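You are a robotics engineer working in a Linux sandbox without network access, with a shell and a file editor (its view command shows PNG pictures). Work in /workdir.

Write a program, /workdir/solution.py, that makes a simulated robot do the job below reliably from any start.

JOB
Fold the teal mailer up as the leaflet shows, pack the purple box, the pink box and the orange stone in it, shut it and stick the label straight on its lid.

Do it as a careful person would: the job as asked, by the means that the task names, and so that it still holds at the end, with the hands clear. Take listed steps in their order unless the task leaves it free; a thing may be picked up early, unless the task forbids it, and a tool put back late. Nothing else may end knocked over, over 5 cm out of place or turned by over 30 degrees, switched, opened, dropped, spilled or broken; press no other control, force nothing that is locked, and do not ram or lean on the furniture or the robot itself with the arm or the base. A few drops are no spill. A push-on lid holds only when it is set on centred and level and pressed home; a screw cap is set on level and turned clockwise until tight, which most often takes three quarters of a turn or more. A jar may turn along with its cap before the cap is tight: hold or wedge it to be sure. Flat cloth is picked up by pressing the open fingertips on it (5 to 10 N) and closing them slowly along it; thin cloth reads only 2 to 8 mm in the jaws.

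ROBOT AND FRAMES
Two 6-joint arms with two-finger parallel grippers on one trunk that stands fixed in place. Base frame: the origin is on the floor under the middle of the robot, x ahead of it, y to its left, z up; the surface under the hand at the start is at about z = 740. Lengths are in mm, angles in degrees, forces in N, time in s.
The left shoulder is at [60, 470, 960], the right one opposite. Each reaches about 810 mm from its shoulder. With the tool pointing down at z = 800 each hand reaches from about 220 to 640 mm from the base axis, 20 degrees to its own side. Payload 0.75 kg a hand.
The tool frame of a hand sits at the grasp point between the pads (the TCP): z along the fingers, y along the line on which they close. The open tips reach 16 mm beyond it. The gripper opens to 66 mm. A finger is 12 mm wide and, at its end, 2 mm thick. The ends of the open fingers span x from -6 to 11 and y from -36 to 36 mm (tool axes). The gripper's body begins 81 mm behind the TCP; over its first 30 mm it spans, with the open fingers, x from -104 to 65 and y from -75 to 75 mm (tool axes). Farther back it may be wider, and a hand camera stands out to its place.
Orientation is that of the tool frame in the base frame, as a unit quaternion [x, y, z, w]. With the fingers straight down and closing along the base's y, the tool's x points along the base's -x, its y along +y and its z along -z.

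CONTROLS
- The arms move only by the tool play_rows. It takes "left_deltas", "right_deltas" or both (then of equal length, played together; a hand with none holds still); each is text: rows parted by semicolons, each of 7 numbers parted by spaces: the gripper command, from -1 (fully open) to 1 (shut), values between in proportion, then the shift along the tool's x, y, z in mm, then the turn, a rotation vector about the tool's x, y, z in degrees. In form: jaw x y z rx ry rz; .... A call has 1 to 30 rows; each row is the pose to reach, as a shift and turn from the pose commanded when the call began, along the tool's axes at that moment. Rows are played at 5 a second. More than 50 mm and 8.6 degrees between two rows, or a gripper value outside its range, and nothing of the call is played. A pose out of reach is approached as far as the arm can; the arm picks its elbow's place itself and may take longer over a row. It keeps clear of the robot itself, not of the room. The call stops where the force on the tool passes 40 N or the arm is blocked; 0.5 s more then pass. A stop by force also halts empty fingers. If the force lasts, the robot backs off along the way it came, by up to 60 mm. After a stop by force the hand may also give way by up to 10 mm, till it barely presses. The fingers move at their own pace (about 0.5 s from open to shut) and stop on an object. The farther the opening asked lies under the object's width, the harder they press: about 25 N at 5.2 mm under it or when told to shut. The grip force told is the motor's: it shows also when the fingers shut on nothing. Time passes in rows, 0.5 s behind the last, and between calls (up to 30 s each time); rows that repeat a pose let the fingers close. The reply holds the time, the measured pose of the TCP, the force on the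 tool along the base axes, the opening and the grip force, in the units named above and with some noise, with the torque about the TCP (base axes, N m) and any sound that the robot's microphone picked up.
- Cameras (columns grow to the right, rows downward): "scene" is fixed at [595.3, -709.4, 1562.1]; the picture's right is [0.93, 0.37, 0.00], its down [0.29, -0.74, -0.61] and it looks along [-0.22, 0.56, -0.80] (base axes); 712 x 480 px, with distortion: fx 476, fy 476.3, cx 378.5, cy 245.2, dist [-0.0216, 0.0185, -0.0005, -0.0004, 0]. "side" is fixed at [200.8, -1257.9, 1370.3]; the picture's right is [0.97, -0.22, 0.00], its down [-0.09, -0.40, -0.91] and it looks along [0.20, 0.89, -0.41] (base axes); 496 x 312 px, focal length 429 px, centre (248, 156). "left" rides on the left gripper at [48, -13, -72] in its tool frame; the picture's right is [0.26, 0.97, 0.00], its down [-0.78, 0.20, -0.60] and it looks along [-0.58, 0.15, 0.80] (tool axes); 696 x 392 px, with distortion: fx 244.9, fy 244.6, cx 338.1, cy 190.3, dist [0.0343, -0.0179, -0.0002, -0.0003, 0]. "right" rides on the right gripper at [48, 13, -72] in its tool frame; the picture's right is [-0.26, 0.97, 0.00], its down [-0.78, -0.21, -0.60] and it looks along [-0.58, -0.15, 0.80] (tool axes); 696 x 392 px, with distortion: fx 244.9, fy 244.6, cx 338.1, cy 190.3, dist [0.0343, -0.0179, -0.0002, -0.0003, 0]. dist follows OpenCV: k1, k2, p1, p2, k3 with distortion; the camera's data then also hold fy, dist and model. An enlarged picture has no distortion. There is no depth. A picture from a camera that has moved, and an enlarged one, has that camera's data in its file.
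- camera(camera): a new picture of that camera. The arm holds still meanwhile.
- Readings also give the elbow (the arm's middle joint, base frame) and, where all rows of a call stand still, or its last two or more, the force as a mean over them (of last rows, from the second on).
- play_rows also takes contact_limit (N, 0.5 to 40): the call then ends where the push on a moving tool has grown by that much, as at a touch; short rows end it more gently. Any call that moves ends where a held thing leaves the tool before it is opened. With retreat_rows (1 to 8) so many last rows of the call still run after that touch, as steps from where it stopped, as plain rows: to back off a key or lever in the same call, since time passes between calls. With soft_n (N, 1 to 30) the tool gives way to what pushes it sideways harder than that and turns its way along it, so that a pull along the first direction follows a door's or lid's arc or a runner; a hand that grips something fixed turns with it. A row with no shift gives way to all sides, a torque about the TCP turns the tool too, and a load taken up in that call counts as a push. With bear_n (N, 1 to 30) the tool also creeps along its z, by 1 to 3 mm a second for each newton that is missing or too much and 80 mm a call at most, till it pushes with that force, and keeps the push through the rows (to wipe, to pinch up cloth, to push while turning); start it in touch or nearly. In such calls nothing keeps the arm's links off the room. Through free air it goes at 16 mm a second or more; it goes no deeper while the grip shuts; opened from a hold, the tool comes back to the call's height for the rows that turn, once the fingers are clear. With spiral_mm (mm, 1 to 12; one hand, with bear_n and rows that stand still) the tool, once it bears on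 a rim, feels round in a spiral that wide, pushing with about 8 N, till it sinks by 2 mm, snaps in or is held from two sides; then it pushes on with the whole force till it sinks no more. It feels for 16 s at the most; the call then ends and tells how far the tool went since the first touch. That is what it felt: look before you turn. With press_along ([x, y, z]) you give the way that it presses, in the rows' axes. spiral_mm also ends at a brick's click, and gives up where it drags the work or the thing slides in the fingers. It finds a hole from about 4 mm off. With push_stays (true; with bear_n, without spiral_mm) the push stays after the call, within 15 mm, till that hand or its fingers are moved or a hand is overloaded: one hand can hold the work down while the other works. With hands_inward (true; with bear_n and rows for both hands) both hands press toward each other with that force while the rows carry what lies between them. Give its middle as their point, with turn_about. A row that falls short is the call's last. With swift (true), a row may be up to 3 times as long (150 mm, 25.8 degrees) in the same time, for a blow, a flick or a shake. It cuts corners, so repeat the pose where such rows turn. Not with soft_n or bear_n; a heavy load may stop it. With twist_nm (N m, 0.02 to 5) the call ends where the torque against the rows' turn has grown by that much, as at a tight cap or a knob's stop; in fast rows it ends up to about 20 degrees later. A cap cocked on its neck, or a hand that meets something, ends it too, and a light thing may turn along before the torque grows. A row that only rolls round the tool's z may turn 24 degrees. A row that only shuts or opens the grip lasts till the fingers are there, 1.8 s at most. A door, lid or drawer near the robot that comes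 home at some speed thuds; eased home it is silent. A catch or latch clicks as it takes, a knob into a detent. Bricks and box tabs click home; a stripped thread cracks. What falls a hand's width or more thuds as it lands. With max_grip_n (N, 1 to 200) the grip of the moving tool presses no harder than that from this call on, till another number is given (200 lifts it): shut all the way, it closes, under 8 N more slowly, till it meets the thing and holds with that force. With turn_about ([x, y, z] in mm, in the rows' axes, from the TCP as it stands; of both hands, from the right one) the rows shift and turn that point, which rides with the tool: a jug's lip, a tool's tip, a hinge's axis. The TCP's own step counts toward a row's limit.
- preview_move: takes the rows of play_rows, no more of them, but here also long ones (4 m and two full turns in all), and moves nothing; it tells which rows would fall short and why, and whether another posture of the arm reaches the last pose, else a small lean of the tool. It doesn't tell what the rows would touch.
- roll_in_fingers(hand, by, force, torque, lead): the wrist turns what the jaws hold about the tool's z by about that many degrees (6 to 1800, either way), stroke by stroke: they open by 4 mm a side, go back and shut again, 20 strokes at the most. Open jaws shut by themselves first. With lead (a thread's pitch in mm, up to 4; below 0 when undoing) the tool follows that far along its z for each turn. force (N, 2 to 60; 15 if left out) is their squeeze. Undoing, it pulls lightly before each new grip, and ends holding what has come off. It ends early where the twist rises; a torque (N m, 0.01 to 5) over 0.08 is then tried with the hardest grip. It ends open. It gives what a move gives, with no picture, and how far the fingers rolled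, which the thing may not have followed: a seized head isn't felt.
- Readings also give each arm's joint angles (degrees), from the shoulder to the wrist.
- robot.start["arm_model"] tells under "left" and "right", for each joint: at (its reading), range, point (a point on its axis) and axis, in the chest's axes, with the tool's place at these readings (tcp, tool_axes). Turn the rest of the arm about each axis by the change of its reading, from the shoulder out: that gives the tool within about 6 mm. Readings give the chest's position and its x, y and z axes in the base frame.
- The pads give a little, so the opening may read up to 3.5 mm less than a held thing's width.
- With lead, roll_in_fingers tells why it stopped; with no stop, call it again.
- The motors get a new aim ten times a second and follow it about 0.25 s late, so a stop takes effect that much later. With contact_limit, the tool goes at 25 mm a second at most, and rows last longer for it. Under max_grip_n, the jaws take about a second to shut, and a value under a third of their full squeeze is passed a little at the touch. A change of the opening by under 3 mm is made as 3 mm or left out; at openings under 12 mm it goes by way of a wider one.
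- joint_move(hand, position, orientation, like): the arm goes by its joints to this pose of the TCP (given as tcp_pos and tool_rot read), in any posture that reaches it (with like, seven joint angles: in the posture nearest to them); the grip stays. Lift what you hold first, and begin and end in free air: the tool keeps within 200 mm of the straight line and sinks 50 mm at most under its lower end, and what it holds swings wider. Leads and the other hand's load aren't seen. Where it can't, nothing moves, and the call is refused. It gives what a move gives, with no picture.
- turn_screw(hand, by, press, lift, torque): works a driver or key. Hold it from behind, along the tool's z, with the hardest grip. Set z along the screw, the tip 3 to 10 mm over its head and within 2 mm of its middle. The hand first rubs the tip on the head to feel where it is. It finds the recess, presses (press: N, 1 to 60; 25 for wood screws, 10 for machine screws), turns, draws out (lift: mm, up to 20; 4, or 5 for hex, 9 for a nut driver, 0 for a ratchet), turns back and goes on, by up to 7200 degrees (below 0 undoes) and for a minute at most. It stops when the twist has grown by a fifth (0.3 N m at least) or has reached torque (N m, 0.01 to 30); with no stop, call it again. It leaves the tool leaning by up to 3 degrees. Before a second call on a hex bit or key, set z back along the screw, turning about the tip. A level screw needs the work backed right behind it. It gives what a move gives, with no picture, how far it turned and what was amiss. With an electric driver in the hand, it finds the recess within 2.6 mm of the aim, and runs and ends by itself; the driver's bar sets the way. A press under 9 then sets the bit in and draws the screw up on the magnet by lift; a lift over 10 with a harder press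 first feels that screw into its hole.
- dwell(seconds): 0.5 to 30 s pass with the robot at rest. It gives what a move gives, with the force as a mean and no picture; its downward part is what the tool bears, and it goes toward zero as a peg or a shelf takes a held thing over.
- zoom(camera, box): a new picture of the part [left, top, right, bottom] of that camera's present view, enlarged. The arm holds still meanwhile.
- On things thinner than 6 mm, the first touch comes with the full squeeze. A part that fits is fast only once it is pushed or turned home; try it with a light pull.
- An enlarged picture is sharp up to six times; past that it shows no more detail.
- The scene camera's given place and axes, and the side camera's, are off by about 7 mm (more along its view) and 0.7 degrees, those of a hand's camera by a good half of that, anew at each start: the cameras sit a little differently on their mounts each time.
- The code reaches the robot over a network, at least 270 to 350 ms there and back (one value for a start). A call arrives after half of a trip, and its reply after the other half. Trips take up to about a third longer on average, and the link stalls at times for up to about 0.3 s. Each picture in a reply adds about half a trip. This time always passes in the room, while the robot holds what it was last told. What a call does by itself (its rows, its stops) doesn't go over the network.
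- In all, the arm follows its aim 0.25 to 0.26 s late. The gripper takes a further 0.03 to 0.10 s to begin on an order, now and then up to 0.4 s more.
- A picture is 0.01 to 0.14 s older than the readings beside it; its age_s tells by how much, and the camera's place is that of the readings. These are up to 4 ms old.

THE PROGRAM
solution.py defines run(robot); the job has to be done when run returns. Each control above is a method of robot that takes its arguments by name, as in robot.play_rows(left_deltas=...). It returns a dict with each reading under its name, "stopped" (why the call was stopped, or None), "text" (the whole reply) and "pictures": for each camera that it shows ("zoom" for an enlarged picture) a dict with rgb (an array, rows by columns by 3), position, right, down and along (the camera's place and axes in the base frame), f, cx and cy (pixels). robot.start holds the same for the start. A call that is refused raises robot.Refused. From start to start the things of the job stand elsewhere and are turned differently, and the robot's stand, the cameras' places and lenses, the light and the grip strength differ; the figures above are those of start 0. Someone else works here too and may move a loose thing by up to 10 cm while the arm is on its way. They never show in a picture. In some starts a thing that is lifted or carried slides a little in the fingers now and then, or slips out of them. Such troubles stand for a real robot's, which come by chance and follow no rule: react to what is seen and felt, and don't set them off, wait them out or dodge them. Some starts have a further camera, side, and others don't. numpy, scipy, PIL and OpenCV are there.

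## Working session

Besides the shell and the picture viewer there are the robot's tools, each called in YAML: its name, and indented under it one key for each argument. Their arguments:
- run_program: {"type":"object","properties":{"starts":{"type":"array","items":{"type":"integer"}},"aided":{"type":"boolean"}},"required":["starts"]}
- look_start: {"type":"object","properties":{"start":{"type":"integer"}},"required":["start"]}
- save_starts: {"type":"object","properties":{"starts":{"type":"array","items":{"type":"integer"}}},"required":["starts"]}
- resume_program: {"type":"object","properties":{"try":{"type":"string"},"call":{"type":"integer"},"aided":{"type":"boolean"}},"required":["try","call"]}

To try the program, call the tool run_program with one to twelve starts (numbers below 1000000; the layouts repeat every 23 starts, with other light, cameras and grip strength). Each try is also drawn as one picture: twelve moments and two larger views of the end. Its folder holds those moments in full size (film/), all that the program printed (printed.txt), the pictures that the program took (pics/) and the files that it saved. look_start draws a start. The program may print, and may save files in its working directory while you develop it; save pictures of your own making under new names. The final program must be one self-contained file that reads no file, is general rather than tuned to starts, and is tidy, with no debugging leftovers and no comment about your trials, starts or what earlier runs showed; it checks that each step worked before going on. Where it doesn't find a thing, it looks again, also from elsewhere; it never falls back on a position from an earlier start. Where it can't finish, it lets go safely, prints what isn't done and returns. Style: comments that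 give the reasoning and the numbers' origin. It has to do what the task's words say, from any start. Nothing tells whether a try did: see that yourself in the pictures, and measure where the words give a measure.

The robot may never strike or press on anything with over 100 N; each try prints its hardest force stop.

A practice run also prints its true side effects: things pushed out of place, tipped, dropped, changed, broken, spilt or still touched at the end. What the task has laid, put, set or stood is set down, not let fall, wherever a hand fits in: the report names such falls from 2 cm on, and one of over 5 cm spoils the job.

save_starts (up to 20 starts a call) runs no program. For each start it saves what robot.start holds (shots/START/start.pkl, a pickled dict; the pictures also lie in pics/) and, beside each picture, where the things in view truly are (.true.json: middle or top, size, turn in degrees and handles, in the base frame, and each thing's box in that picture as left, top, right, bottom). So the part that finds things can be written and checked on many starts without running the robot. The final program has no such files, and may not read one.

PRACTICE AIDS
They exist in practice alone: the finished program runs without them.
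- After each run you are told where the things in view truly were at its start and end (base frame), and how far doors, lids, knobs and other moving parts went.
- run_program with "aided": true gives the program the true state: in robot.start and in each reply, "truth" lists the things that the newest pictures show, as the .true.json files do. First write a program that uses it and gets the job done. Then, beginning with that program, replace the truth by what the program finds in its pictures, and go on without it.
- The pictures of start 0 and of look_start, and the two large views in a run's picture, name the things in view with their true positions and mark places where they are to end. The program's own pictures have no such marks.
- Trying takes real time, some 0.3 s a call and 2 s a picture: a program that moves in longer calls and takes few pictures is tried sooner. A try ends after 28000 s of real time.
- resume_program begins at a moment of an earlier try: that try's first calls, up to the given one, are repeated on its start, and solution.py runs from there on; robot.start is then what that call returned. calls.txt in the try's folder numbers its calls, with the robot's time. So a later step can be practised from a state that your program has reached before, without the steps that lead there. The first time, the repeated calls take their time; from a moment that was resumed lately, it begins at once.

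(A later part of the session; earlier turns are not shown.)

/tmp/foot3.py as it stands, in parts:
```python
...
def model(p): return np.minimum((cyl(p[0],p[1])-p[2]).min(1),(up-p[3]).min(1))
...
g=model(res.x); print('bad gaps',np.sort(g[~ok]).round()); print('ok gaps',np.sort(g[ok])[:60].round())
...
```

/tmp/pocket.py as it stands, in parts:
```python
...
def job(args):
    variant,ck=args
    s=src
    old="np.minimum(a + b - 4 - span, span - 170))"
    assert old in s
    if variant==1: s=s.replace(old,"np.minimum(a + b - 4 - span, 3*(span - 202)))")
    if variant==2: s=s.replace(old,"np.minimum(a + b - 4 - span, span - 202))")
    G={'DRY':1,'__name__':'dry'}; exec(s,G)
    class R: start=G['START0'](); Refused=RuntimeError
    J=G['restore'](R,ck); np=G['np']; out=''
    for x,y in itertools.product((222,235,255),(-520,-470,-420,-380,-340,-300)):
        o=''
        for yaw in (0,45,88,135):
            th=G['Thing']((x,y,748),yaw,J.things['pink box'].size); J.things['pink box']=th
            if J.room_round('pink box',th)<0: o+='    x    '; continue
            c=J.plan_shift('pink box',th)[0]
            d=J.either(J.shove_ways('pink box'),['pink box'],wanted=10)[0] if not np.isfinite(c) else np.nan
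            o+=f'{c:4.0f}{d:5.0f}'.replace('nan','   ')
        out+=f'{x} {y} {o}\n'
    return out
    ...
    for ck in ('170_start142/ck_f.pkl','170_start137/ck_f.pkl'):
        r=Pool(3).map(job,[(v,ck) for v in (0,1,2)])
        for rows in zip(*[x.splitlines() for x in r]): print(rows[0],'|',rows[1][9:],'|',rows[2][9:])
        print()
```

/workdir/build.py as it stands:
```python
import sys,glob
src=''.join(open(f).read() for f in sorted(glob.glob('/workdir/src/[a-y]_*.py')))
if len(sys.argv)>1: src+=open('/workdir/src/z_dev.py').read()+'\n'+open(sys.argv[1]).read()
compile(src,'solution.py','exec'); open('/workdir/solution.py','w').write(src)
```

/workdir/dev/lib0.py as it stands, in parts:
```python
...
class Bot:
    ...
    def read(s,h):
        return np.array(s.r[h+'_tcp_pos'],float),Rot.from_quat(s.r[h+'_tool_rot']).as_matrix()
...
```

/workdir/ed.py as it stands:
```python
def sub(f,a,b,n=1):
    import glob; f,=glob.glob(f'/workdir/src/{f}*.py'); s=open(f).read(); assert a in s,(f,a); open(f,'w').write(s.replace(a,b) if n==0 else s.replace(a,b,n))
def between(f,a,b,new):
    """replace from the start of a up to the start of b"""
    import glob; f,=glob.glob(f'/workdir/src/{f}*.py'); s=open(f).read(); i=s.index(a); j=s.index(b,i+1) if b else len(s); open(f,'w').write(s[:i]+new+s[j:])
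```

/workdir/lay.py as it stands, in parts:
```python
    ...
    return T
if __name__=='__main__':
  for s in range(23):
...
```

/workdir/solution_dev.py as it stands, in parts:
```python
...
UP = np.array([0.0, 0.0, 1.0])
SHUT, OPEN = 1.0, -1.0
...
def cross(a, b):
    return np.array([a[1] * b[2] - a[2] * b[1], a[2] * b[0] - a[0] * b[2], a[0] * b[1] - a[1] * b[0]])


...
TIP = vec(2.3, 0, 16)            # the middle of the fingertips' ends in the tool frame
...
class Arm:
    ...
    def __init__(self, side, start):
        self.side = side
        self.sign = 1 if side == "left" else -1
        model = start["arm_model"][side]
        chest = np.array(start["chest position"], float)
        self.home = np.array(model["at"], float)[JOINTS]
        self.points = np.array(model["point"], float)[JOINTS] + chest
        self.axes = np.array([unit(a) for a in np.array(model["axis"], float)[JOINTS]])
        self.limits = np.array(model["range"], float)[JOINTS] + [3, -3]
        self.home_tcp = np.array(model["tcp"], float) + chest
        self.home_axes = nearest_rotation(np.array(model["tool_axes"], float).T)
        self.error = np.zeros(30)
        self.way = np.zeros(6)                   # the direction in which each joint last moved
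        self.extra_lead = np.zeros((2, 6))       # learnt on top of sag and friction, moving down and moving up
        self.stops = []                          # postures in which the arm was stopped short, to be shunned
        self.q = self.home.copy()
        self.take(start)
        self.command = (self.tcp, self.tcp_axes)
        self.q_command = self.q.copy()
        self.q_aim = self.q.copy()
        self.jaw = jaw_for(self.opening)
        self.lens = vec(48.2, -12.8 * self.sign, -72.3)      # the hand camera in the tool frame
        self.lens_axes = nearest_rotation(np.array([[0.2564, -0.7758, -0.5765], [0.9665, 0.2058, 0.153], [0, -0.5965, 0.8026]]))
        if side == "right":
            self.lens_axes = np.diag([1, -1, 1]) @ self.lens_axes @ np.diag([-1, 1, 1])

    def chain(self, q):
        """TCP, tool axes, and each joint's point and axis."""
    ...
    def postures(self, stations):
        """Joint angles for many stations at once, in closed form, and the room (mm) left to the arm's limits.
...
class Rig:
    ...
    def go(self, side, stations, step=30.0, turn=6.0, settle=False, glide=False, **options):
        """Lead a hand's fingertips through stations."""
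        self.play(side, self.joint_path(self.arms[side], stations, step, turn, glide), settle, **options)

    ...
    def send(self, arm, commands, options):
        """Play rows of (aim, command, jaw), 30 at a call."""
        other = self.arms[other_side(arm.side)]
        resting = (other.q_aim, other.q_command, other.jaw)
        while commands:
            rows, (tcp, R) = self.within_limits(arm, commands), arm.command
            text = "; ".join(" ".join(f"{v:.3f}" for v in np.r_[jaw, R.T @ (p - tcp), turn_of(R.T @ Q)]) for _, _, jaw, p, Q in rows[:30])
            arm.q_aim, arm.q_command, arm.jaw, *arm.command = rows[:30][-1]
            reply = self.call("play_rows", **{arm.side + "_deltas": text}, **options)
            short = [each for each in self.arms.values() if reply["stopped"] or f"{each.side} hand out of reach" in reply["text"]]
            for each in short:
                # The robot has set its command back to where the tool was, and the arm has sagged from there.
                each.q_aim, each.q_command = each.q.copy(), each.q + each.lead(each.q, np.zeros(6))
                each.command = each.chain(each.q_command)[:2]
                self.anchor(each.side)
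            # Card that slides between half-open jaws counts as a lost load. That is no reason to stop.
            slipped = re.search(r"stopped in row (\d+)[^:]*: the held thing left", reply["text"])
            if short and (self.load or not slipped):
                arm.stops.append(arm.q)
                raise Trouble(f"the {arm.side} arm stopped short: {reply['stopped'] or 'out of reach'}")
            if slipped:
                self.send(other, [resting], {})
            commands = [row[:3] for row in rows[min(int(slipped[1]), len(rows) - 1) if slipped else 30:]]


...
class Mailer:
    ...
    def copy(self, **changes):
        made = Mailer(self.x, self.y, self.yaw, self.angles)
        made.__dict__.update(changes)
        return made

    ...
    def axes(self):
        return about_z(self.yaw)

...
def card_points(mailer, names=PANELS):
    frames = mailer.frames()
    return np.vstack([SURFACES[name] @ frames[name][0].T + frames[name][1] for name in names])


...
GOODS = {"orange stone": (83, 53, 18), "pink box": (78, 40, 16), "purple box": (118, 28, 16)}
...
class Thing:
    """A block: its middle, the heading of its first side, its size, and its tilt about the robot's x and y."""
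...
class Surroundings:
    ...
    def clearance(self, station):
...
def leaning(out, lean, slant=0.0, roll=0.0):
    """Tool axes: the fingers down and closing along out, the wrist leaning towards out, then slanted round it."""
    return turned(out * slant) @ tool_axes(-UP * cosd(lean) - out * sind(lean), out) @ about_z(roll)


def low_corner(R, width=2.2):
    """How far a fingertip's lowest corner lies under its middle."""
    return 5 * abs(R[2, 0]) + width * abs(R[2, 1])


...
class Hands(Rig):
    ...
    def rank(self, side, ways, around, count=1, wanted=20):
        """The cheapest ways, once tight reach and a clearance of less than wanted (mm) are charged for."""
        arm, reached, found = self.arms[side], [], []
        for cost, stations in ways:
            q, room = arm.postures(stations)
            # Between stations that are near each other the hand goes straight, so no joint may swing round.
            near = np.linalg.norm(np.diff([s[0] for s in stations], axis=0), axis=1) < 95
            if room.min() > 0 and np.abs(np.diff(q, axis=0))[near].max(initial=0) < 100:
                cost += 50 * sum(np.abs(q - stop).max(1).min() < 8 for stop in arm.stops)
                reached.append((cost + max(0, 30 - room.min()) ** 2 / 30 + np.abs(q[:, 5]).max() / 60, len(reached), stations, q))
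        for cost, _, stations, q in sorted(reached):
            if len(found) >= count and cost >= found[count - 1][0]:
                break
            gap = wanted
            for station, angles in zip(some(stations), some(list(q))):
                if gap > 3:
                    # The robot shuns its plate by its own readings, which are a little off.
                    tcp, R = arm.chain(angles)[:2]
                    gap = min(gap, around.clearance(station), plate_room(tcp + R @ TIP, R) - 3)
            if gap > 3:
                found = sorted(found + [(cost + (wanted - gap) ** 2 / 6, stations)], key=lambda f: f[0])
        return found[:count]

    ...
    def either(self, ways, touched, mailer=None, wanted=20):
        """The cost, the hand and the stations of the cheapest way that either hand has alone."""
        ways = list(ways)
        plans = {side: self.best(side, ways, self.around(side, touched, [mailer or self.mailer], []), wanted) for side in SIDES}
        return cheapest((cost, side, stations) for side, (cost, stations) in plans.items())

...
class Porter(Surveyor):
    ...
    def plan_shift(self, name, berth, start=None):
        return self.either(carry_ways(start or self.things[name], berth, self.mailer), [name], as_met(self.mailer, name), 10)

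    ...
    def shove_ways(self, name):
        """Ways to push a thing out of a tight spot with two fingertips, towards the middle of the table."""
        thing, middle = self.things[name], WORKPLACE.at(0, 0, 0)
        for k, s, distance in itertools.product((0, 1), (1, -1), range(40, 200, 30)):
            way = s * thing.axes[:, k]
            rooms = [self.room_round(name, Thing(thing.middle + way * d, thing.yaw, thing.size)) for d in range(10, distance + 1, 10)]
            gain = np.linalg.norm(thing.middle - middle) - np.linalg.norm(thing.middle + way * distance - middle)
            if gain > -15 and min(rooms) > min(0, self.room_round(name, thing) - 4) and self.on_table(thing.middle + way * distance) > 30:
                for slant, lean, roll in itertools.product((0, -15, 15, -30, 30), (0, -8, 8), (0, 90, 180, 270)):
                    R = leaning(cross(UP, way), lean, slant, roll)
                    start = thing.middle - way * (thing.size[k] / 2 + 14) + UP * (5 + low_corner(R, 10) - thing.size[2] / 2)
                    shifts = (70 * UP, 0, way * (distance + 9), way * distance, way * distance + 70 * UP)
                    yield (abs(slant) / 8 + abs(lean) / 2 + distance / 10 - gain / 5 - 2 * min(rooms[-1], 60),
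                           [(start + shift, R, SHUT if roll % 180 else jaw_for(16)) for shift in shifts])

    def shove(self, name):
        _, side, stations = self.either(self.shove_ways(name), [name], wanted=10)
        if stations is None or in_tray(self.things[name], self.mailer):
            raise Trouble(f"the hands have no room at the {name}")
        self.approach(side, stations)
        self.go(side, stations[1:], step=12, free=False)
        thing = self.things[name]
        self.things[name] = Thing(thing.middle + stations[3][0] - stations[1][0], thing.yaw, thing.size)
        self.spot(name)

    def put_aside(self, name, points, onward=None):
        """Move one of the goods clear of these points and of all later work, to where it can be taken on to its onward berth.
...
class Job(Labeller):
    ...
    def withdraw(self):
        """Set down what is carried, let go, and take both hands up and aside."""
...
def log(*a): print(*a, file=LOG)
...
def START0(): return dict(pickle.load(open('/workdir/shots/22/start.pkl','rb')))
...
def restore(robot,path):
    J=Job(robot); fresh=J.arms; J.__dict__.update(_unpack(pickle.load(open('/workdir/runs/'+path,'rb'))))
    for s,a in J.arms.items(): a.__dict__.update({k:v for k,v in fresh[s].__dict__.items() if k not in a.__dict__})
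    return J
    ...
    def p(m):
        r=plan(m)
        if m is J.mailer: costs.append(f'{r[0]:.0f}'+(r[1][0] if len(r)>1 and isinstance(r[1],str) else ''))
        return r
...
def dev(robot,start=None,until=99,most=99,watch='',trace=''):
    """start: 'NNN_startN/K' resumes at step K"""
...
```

```bash
cd /workdir && sed -i '/^def cyl/,$d' /tmp/foot3.py && cat >> /tmp/foot3.py <<'E'
grp=np.array([0,0,1,1,2,2,3,4,4])
def rep(name,model,bounds):
    def loss(p): g=model(p); return (np.maximum(0,np.where(ok,-g,g)+1)*np.where(ok,1,3)).sum()
    res=differential_evolution(loss,bounds,seed=0,tol=1e-3,maxiter=300,popsize=10); g=model(res.x)
    print(name,res.x.round(1),round(res.fun)); print(' bad',np.sort(g[~ok])[-14:].round(),'ok',np.sort(g[ok])[:14].round(),(g[ok]<3).sum(),(g[ok]<g[~ok].max()).sum())
sph=lambda z,R:np.hypot(rad,Z-z)-r-R
rep('sphere',lambda p:sph(p[0],p[1]).min(1),[(780,960),(50,160)])
rep('2 spheres',lambda p:np.minimum(sph(p[0],p[1]),sph(p[2],p[3])).min(1),[(780,900),(50,160),(900,1010),(20,90)])
rep('cyl+sph',lambda p:np.minimum(np.hypot(np.maximum(rad-p[4],0),np.maximum(Z-p[0],0))-r-p[1],sph(p[2],p[3])).min(1),[(780,920),(0,120),(900,1010),(20,90),(0,110)])
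rep('2 spheres+dr',lambda p:(np.minimum(sph(p[0],p[1]),sph(p[2],p[3]))-np.array(p[4:9])[grp]).min(1),[(780,900),(50,160),(900,1010),(20,90)]+[(-12,12)]*5)
E
python3 /tmp/foot3.py
```

```text
960 167
sphere [852.   94.3] 953
 bad [ 3.  3.  4.  5.  5.  8.  8.  9. 17. 18. 22. 24. 28. 39.] ok [-12. -12. -10. -10.  -9.  -9.  -8.  -8.  -8.  -8.  -8.  -8.  -7.  -7.] 80 476
2 spheres [840.4  98.4 981.1  20. ] 447
 bad [0. 0. 0. 1. 1. 2. 3. 3. 3. 6. 7. 8. 8. 9.] ok [-12. -11. -11. -10.  -9.  -8.  -8.  -8.  -8.  -7.  -6.  -6.  -6.  -6.] 76 138
cyl+sph [8.407e+02 9.770e+01 9.811e+02 2.000e+01 7.000e-01] 447
 bad [0. 0. 0. 1. 1. 2. 3. 3. 3. 6. 7. 8. 8. 9.] ok [-12. -11. -11. -10.  -9.  -8.  -8.  -8.  -8.  -7.  -6.  -6.  -6.  -6.] 76 138
2 spheres+dr [832.  112.5 987.1  20.  -10.8 -12.  -12.  -11.   -3.6] 367
 bad [-1. -1.  1.  1.  1.  1.  1.  2.  3.  3.  5.  6. 10. 10.] ok [-13.  -9.  -9.  -8.  -8.  -7.  -7.  -6.  -6.  -6.  -5.  -5.  -5.  -5.] 68 143
```

```bash
cd /workdir && PYTHONPATH=. python3 - <<'E'
from ed import *
between('d_','# The robot refuses poses in which','class Surroundings','''# The robot refuses poses in which one of these balls (x, y, z from the fingertips, radius) would meet a plate 10 mm shorter
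# and 4 mm lower, or a ball round an arm's foot or shoulder. Fitted to the answers of preview_move, to within 6 mm.
BALLS = np.array([(0, s * y, z, r) for y, z, r in ((34, -17, 25), (35, -63, 44), (54, -105, 41)) for s in (1, -1)]
                 + [(50, 0, -120, 39), (-102, 15, -130, 26), (-102, -15, -130, 26)], float)
FEET = np.array([(60, s * 470, z, r) for z, r in ((840, 100), (980, 22)) for s in (1, -1)], float)


def body_room(tip, R):
    middles = BALLS[:, :3] @ R.T + tip
    plate = np.linalg.norm(np.maximum(middles[:, ::2] - (165, 829), 0), axis=1)
    feet = (np.linalg.norm(middles[:, None] - FEET[:, :3], axis=2) - FEET[:, 3]).min(1)
    return (np.minimum(plate, feet) - BALLS[:, 3]).min()


''')
E
grep -n "plate_room" src/*.py; sed -n '/^# The robot refuses/,/^class Surr/p' src/d_shape.py
```

```text
src/d_shape.py:105:        gaps = [palm[:, 2].min() - TABLE - CARD, plate_distance(hand), plate_room(*station[:2]), hand_distance(station, self.points)]
src/d_shape.py:180:                    gap = min(gap, around.clearance(station), plate_room(tcp + R @ TIP, R) - 3)
# The robot refuses poses in which one of these balls (x, y, z from the fingertips, radius) would meet a plate 10 mm shorter
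# and 4 mm lower, or a ball round an arm's foot or shoulder. Fitted to the answers of preview_move, to within 6 mm.
BALLS = np.array([(0, s * y, z, r) for y, z, r in ((34, -17, 25), (35, -63, 44), (54, -105, 41)) for s in (1, -1)]
                 + [(50, 0, -120, 39), (-102, 15, -130, 26), (-102, -15, -130, 26)], float)
FEET = np.array([(60, s * 470, z, r) for z, r in ((840, 100), (980, 22)) for s in (1, -1)], float)


def body_room(tip, R):
    middles = BALLS[:, :3] @ R.T + tip
    plate = np.linalg.norm(np.maximum(middles[:, ::2] - (165, 829), 0), axis=1)
    feet = (np.linalg.norm(middles[:, None] - FEET[:, :3], axis=2) - FEET[:, 3]).min(1)
    return (np.minimum(plate, feet) - BALLS[:, 3]).min()


class Surroundings:
```

```bash
cd /workdir && sed -i 's/plate_room/body_room/g' src/d_shape.py && PYTHONPATH=. python3 - <<'E'
from ed import *
sub('a_','# postures in which the arm was stopped short, to be shunned','# postures in which the arm was stopped short, each with the cost of trying again')
sub('a_','''                arm.stops.append(arm.q)
''','''                arm.stops.append((arm.q, 50 if reply["stopped"] else np.inf))       # what is out of reach will stay so
''')
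sub('d_','''            if room.min() > 0 and np.abs(np.diff(q, axis=0))[near].max(initial=0) < 100:
                cost += 50 * sum(np.abs(q - stop).max(1).min() < 8 for stop in arm.stops)
''','''            cost += sum(more for stop, more in arm.stops if np.abs(q - stop).max(1).min() < 8)
            if cost < np.inf and room.min() > 0 and np.abs(np.diff(q, axis=0))[near].max(initial=0) < 100:
''')
sub('d_','# The robot shuns its plate by its own readings','# The robot shuns its own body by its readings')
E
python3 build.py x.py; cp solution.py solution_dev.py; cp cand_158.py solution.py
python3 - <<'E'
s=open('/tmp/pocket.py').read()
a=s.index('    old="np.min'); b=s.index("    G={'DRY'")
s=s[:a]+'''    old="itertools.product((0, -15, 15, -30, 30), (0, -8, 8), (0, 90, 180, 270))"
    assert old in s
    if variant==1: s=s.replace(old,"itertools.product((0, -15, 15, -30, 30), (0, -6, 6, -12, 12, -18, 18), (0, 90, 180, 270))")
'''+s[b:]
s=s.replace("for v in (0,1,2)","for v in (0,1)").replace(",'|',rows[2][9:]","").replace("np=G['np'];","np=G['np']; [setattr(a,'stops',[]) for a in J.arms.values()];")
open('/tmp/pocket.py','w').write(s)
E
time python3 /tmp/pocket.py
```

```text
222 -520    7       27      inf  inf   5      |    7       27      inf  -52   5     
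222 -470  inf  inf inf  inf inf  inf inf  inf |  inf  inf inf  inf inf  -37 inf  inf
222 -420    9      inf  inf inf  inf inf  inf |    9      inf  inf inf  inf inf  inf
222 -380    3      inf  inf inf  inf inf  inf |    3      inf  inf inf  -50 inf  inf
222 -340    4        7      inf   -7  27      |    4        7      inf   -5  27     
222 -300    2        5      inf  -32  13      |    2        5      inf  inf  13     
235 -520    2        8      inf  -45   3      |    2        8      inf  -44   3     
235 -470   29      inf  inf inf  -27 inf  inf |   29      inf  inf inf  -25 inf  inf
235 -420   12      inf  inf inf  -33 inf  inf |   12      inf  inf inf  -33 inf  inf
235 -380     x     inf  inf inf  inf    x     |     x     inf  inf inf  -17    x    
235 -340    9        7      inf  -37   9      |    9        7      inf  -38   9     
235 -300    2        3      inf  -33   9      |    2        3      inf  -33   9     
255 -520    1        3       20        7      |    1        3       20        7     
255 -470  inf  inf  26       33      inf   -8 |  inf  inf  26       33      inf  -10
255 -420     x        x        x        x     |     x        x        x        x    
255 -380     x        x        x        x     |     x        x        x        x    
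255 -340   31       27       21        3      |   31       27       21        3     
255 -300    1        1       18        3      |    1        1       18        3     

222 -520    3       13      inf  -73   6      |    3       13      inf  -70   6     
222 -470    3       27      inf  inf   7      |    3       27      inf  -69   7     
222 -420    8      inf  inf inf  inf  37      |    8      inf  inf inf  -64  37     
222 -380    3      inf  inf inf  inf inf  inf |    3      inf  inf inf  inf inf  inf
222 -340    3      inf  inf inf  -58 inf  inf |    3      inf  inf inf  -54 inf  inf
222 -300    3       10      inf  -54  27      |    3       10      inf  -53  27     
235 -520    1        7      inf -108   3      |    1        7      inf -108   3     
235 -470    5        8      inf  -83   3      |    5        8      inf  -78   3     
235 -420    4       25      inf  -74 inf  inf |    4       25      inf  -75 inf  inf
235 -380    3      inf  inf inf  -79 inf  inf |    3      inf  inf inf  -77 inf  inf
235 -340    3      inf  inf inf  -77 inf  inf |    3      inf  inf inf  -75 inf  inf
235 -300    2       16      inf  -75  22      |    2       16      inf  -76  22     
255 -520    1        3       21        2      |    1        3       21        2     
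255 -470    6        3       23        2      |    6        3       23        2     
255 -420    2        9       32      inf  -13 |    2        9       32      inf  -13
255 -380    1      inf  inf inf  -44 inf  inf |    1      inf  inf inf  -44 inf  inf
255 -340    1      inf  inf inf  -46 inf  inf |    1      inf  inf inf  -46 inf  inf
255 -300    1       33       23        3      |    1       33       23        3     

real	1m21.310s
user	2m31.798s
sys	0m0.357s
```

```bash
cd /workdir && cat > /tmp/pocket2.py <<'E'
import os,itertools
os.chdir('/tmp')
G={'DRY':1,'__name__':'dry'}; exec(open('/workdir/solution_dev.py').read(),G); globals().update({k:v for k,v in G.items() if not k.startswith('__')})
class R0: start=START0(); Refused=RuntimeError
J=restore(R0,'170_start142/ck_f.pkl'); a=J.arms['right']; a.stops=[]
print({n:(t.middle.round(),round(t.yaw),t.size) for n,t in J.things.items()},a.error.round(1))
for x,y in ((222,-417),(227,-417),(224,-380),(224,-340)):
    th=J.things['pink box']=Thing((x,y,748),86,J.things['pink box'].size)
    around=J.around('right',['pink box'],others=[]); way=th.axes[:,0]; res=[]
    for slant,lean,roll in itertools.product((-40,-30,-15,0,15,30,40),range(-24,25,4),range(0,360,15)):
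        R=leaning(cross(UP,way),lean,slant,roll); start=th.middle-way*(th.size[0]/2+14)+UP*(5+low_corner(R,10)-8)
        st=[(start+s,R,SHUT) for s in (70*UP,0*UP,way*50,way*109,way*100+70*UP)]
        q,room=a.postures(st)
        if room.min()<0: continue
        g=[]
        for s,qq in zip(st,q):
            t,Q=a.chain(qq)[:2]; g.append(min(around.clearance(s),body_room(t+Q@TIP,Q)-3))
            if g[-1]<-3: break
        res.append((round(min(g),1),slant,lean,roll,round(room.min()),int(np.argmin(g))))
    print(x,y,sorted(res)[::-1][:10])
E
time python3 /tmp/pocket2.py | sed 's/np.float64//g'
```

```text
{'orange stone': (array([ 426., -264.,  749.]), 55, array([83., 53., 18.])), 'pink box': (array([ 225., -419.,  748.]), 86, array([78., 40., 16.])), 'purple box': (array([241., 233., 748.]), 0, array([118.,  28.,  16.])), 'label': (array([ 328., -422.,  812.]), -68, array([100.,  92.,   8.])), 'leaflet': (array([ 596., -385.,  872.]), -88, array([426., 200., 265.])), 'feeder': (array([ 366., -406.,  778.]), -68, array([120., 110.,  75.]))} [ 1.1 -0.2  0.2 -3.3  0.3  1.4  0.  -0.   0.   0.1  0.1  0.1 -0.  -0.   0.   0.  -0.1  0.1  0.4 -0.8 -1.8  0.1  0.1  0.1  0.2 -0.2  1.4  0.3  0.2  0.1]
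222 -417 [((2.7), 0, -12, 60, 35, 1), ((0.2), 0, -12, 120, 35, 1), ((0.1), 0, -12, 105, 35, 2), ((-0.4), 0, -12, 45, 35, 1), ((-1.6), 0, -12, 75, 35, 1), ((-1.9), 0, -12, 90, 35, 1), ((-2.5), -15, -12, 90, 35, 3), ((-3.0), 30, -16, 195, 33, 0), ((-3.1), 30, 8, 105, 7, 0), ((-3.1), 30, 4, 240, 15, 0)]
227 -417 [((3.3), 0, -12, 60, 40, 2), ((1.2), 0, -12, 75, 40, 2), ((0.6), 0, -8, 120, 25, 1), ((0.0), 0, -12, 90, 40, 2), ((-0.1), 0, -8, 45, 25, 1), ((-0.8), 0, -12, 105, 40, 2), ((-0.8), 0, -12, 45, 40, 2), ((-0.9), 0, -12, 120, 40, 2), ((-1.2), 0, -12, 135, 39, 1), ((-1.4), 0, -8, 60, 25, 1)]
224 -380 [((4.8), 0, -8, 105, 25, 1), ((2.7), 15, -8, 285, 43, 1), ((1.8), 15, -8, 105, 46, 1), ((0.7), 0, -12, 105, 40, 2), ((0.2), 0, -12, 45, 40, 2), ((0.0), 0, -12, 300, 36, 2), ((0.0), 0, -12, 120, 39, 2), ((-0.2), 15, -8, 75, 47, 1), ((-0.2), 0, -12, 90, 40, 2), ((-0.6), 15, -8, 90, 46, 1)]
224 -340 [((6.8), 30, -12, 60, 108, 1), ((6.8), 15, -4, 270, 51, 1), ((6.8), 0, -8, 90, 37, 1), ((6.4), 30, -12, 240, 50, 1), ((6.3), 40, -16, 240, 64, 1), ((6.3), 40, -16, 60, 88, 1), ((6.0), 30, -16, 120, 106, 1), ((5.9), 40, -12, 240, 71, 1), ((5.9), 0, -8, 75, 37, 1), ((5.5), 30, -8, 255, 98, 1)]
real	0m6.312s
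user	0m6.398s
sys	0m0.080s
```

```bash
cd /workdir && cat > /tmp/pocket3.py <<'E'
import os,itertools,time
os.chdir('/tmp')
src=open('/workdir/solution_dev.py').read()
from multiprocessing import Pool
old="itertools.product((0, -15, 15, -30, 30), (0, -8, 8), (0, 90, 180, 270))"
def job(v):
    r,grid=v
    s=src.replace('((840, 100), (980, 22))',f'((840, {r}), (980, 16))').replace(old,grid or old)
    G={'DRY':1,'__name__':'dry'}; exec(s,G); np=G['np']; Thing=G['Thing']
    class R0: start=G['START0'](); Refused=RuntimeError
    J=G['restore'](R0,'170_start142/ck_f.pkl'); [setattr(a,'stops',[]) for a in J.arms.values()]
    T=dict(J.things); out=''; t0=time.time()
    for (x,y),dl in itertools.product(((223,-417),(227,-417),(231,-417),(235,-417),(226,-380),(226,-343)),(-4,0,4)):
        J.things['pink box']=th=Thing((x,y,748),86,T['pink box'].size)
        for n in ('label','feeder'): J.things[n]=Thing(T[n].middle+(x-227+dl,0,0),T[n].yaw,T[n].size)
        c,side,st=J.either(J.shove_ways('pink box'),['pink box'],wanted=10)
        if st is None: out+='   -   '; continue
        ar=J.around(side,['pink box'],others=[]); out+=f"{min(ar.clearance(s) for s in st):3.0f}/{np.linalg.norm(st[3][0]-st[1][0]):<3.0f}"
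    return f'{v[0]:3d} {out} {(time.time()-t0)/18:.1f}s'
if __name__=='__main__':
    fine="itertools.product((0, -15, 15, -30, 30), (0, -6, 6, -10, 10, -14, 14), range(0, 360, 30))"
    for r in Pool(2).map(job,[(0,None),(92,None),(92,fine),(96,fine)]): print(r)
E
time python3 /tmp/pocket3.py
```

```text
  0   7/130  7/130  4/100  4/100  4/100  4/100  4/100  4/100  4/100  4/100  4/100  4/100  4/70   4/70   5/70   4/40   4/40   7/40  0.3s
 92    -      -      -      -      -      -     7/130  7/130  4/100  7/130  7/130  4/100  6/100  7/100  5/70   4/40   4/40   7/40  0.4s
 92   4/100  6/100  6/100  4/100  6/100  6/100  5/100  6/100  6/100  5/100  6/100  6/100  6/70   6/70   6/70   4/40   5/40   6/40  1.1s
 96   4/100  6/100  6/100  4/100  6/100  6/100  4/100  6/100  6/100  5/100  6/100  6/100  6/70   6/70   6/70   3/40   5/40   6/40  1.1s
real	0m27.818s
user	0m54.266s
sys	0m0.165s
```

```bash
cd /workdir && PYTHONPATH=. python3 - <<'E'
from ed import *
sub('d_','((840, 100), (980, 22))','((840, 96), (980, 18))')
sub('f_','itertools.product((0, -15, 15, -30, 30), (0, -8, 8), (0, 90, 180, 270))','itertools.product((0, -15, 15, -30, 30), (0, -6, 6, -10, 10, -14, 14), range(0, 360, 30))')
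sub('f_','yield (abs(slant) / 8 + abs(lean) / 2 + distance / 10','yield (abs(slant) / 8 + abs(lean) / 2 + 2 * (roll % 90 > 0) + distance / 10')
sub('f_','self.go(side, stations[1:], step=12, free=False)','self.go(side, stations[1:], step=7, free=False)       # close to its foot the arm takes haste for a collision')
E
cat > x.py <<'E'
def run(robot):
    J=dev(robot,until=1)
    TRACE.update(['shove'])
    J.mailer=J.mailer.copy(x=426,y=53,yaw=-105); J.things.pop('orange stone'); J.things.pop('purple box'); GOODS_=dict(GOODS)
    J.mailer=J.mailer
    log('FETCH',J.n)
    for k in range(5):
        try:
            name='pink box'; log('cost',J.plan_shift(name,J.things[name])[0])
            if J.plan_shift(name, J.things[name])[0] > 12: J.put_aside(name, card_points(J.mailer))
            break
        except Trouble as e: log('T',e); J.withdraw()
E
sed -i "s/    J.mailer=J.mailer.copy(x=426.*//; s/    J.mailer=J.mailer$//" x.py; python3 build.py x.py; python3 -c "print([s for s in range(0,131) if s%23==4],[s for s in range(0,131) if s%23==22])"
```

```text
[4, 27, 50, 73, 96, 119] [22, 45, 68, 91, 114]
```

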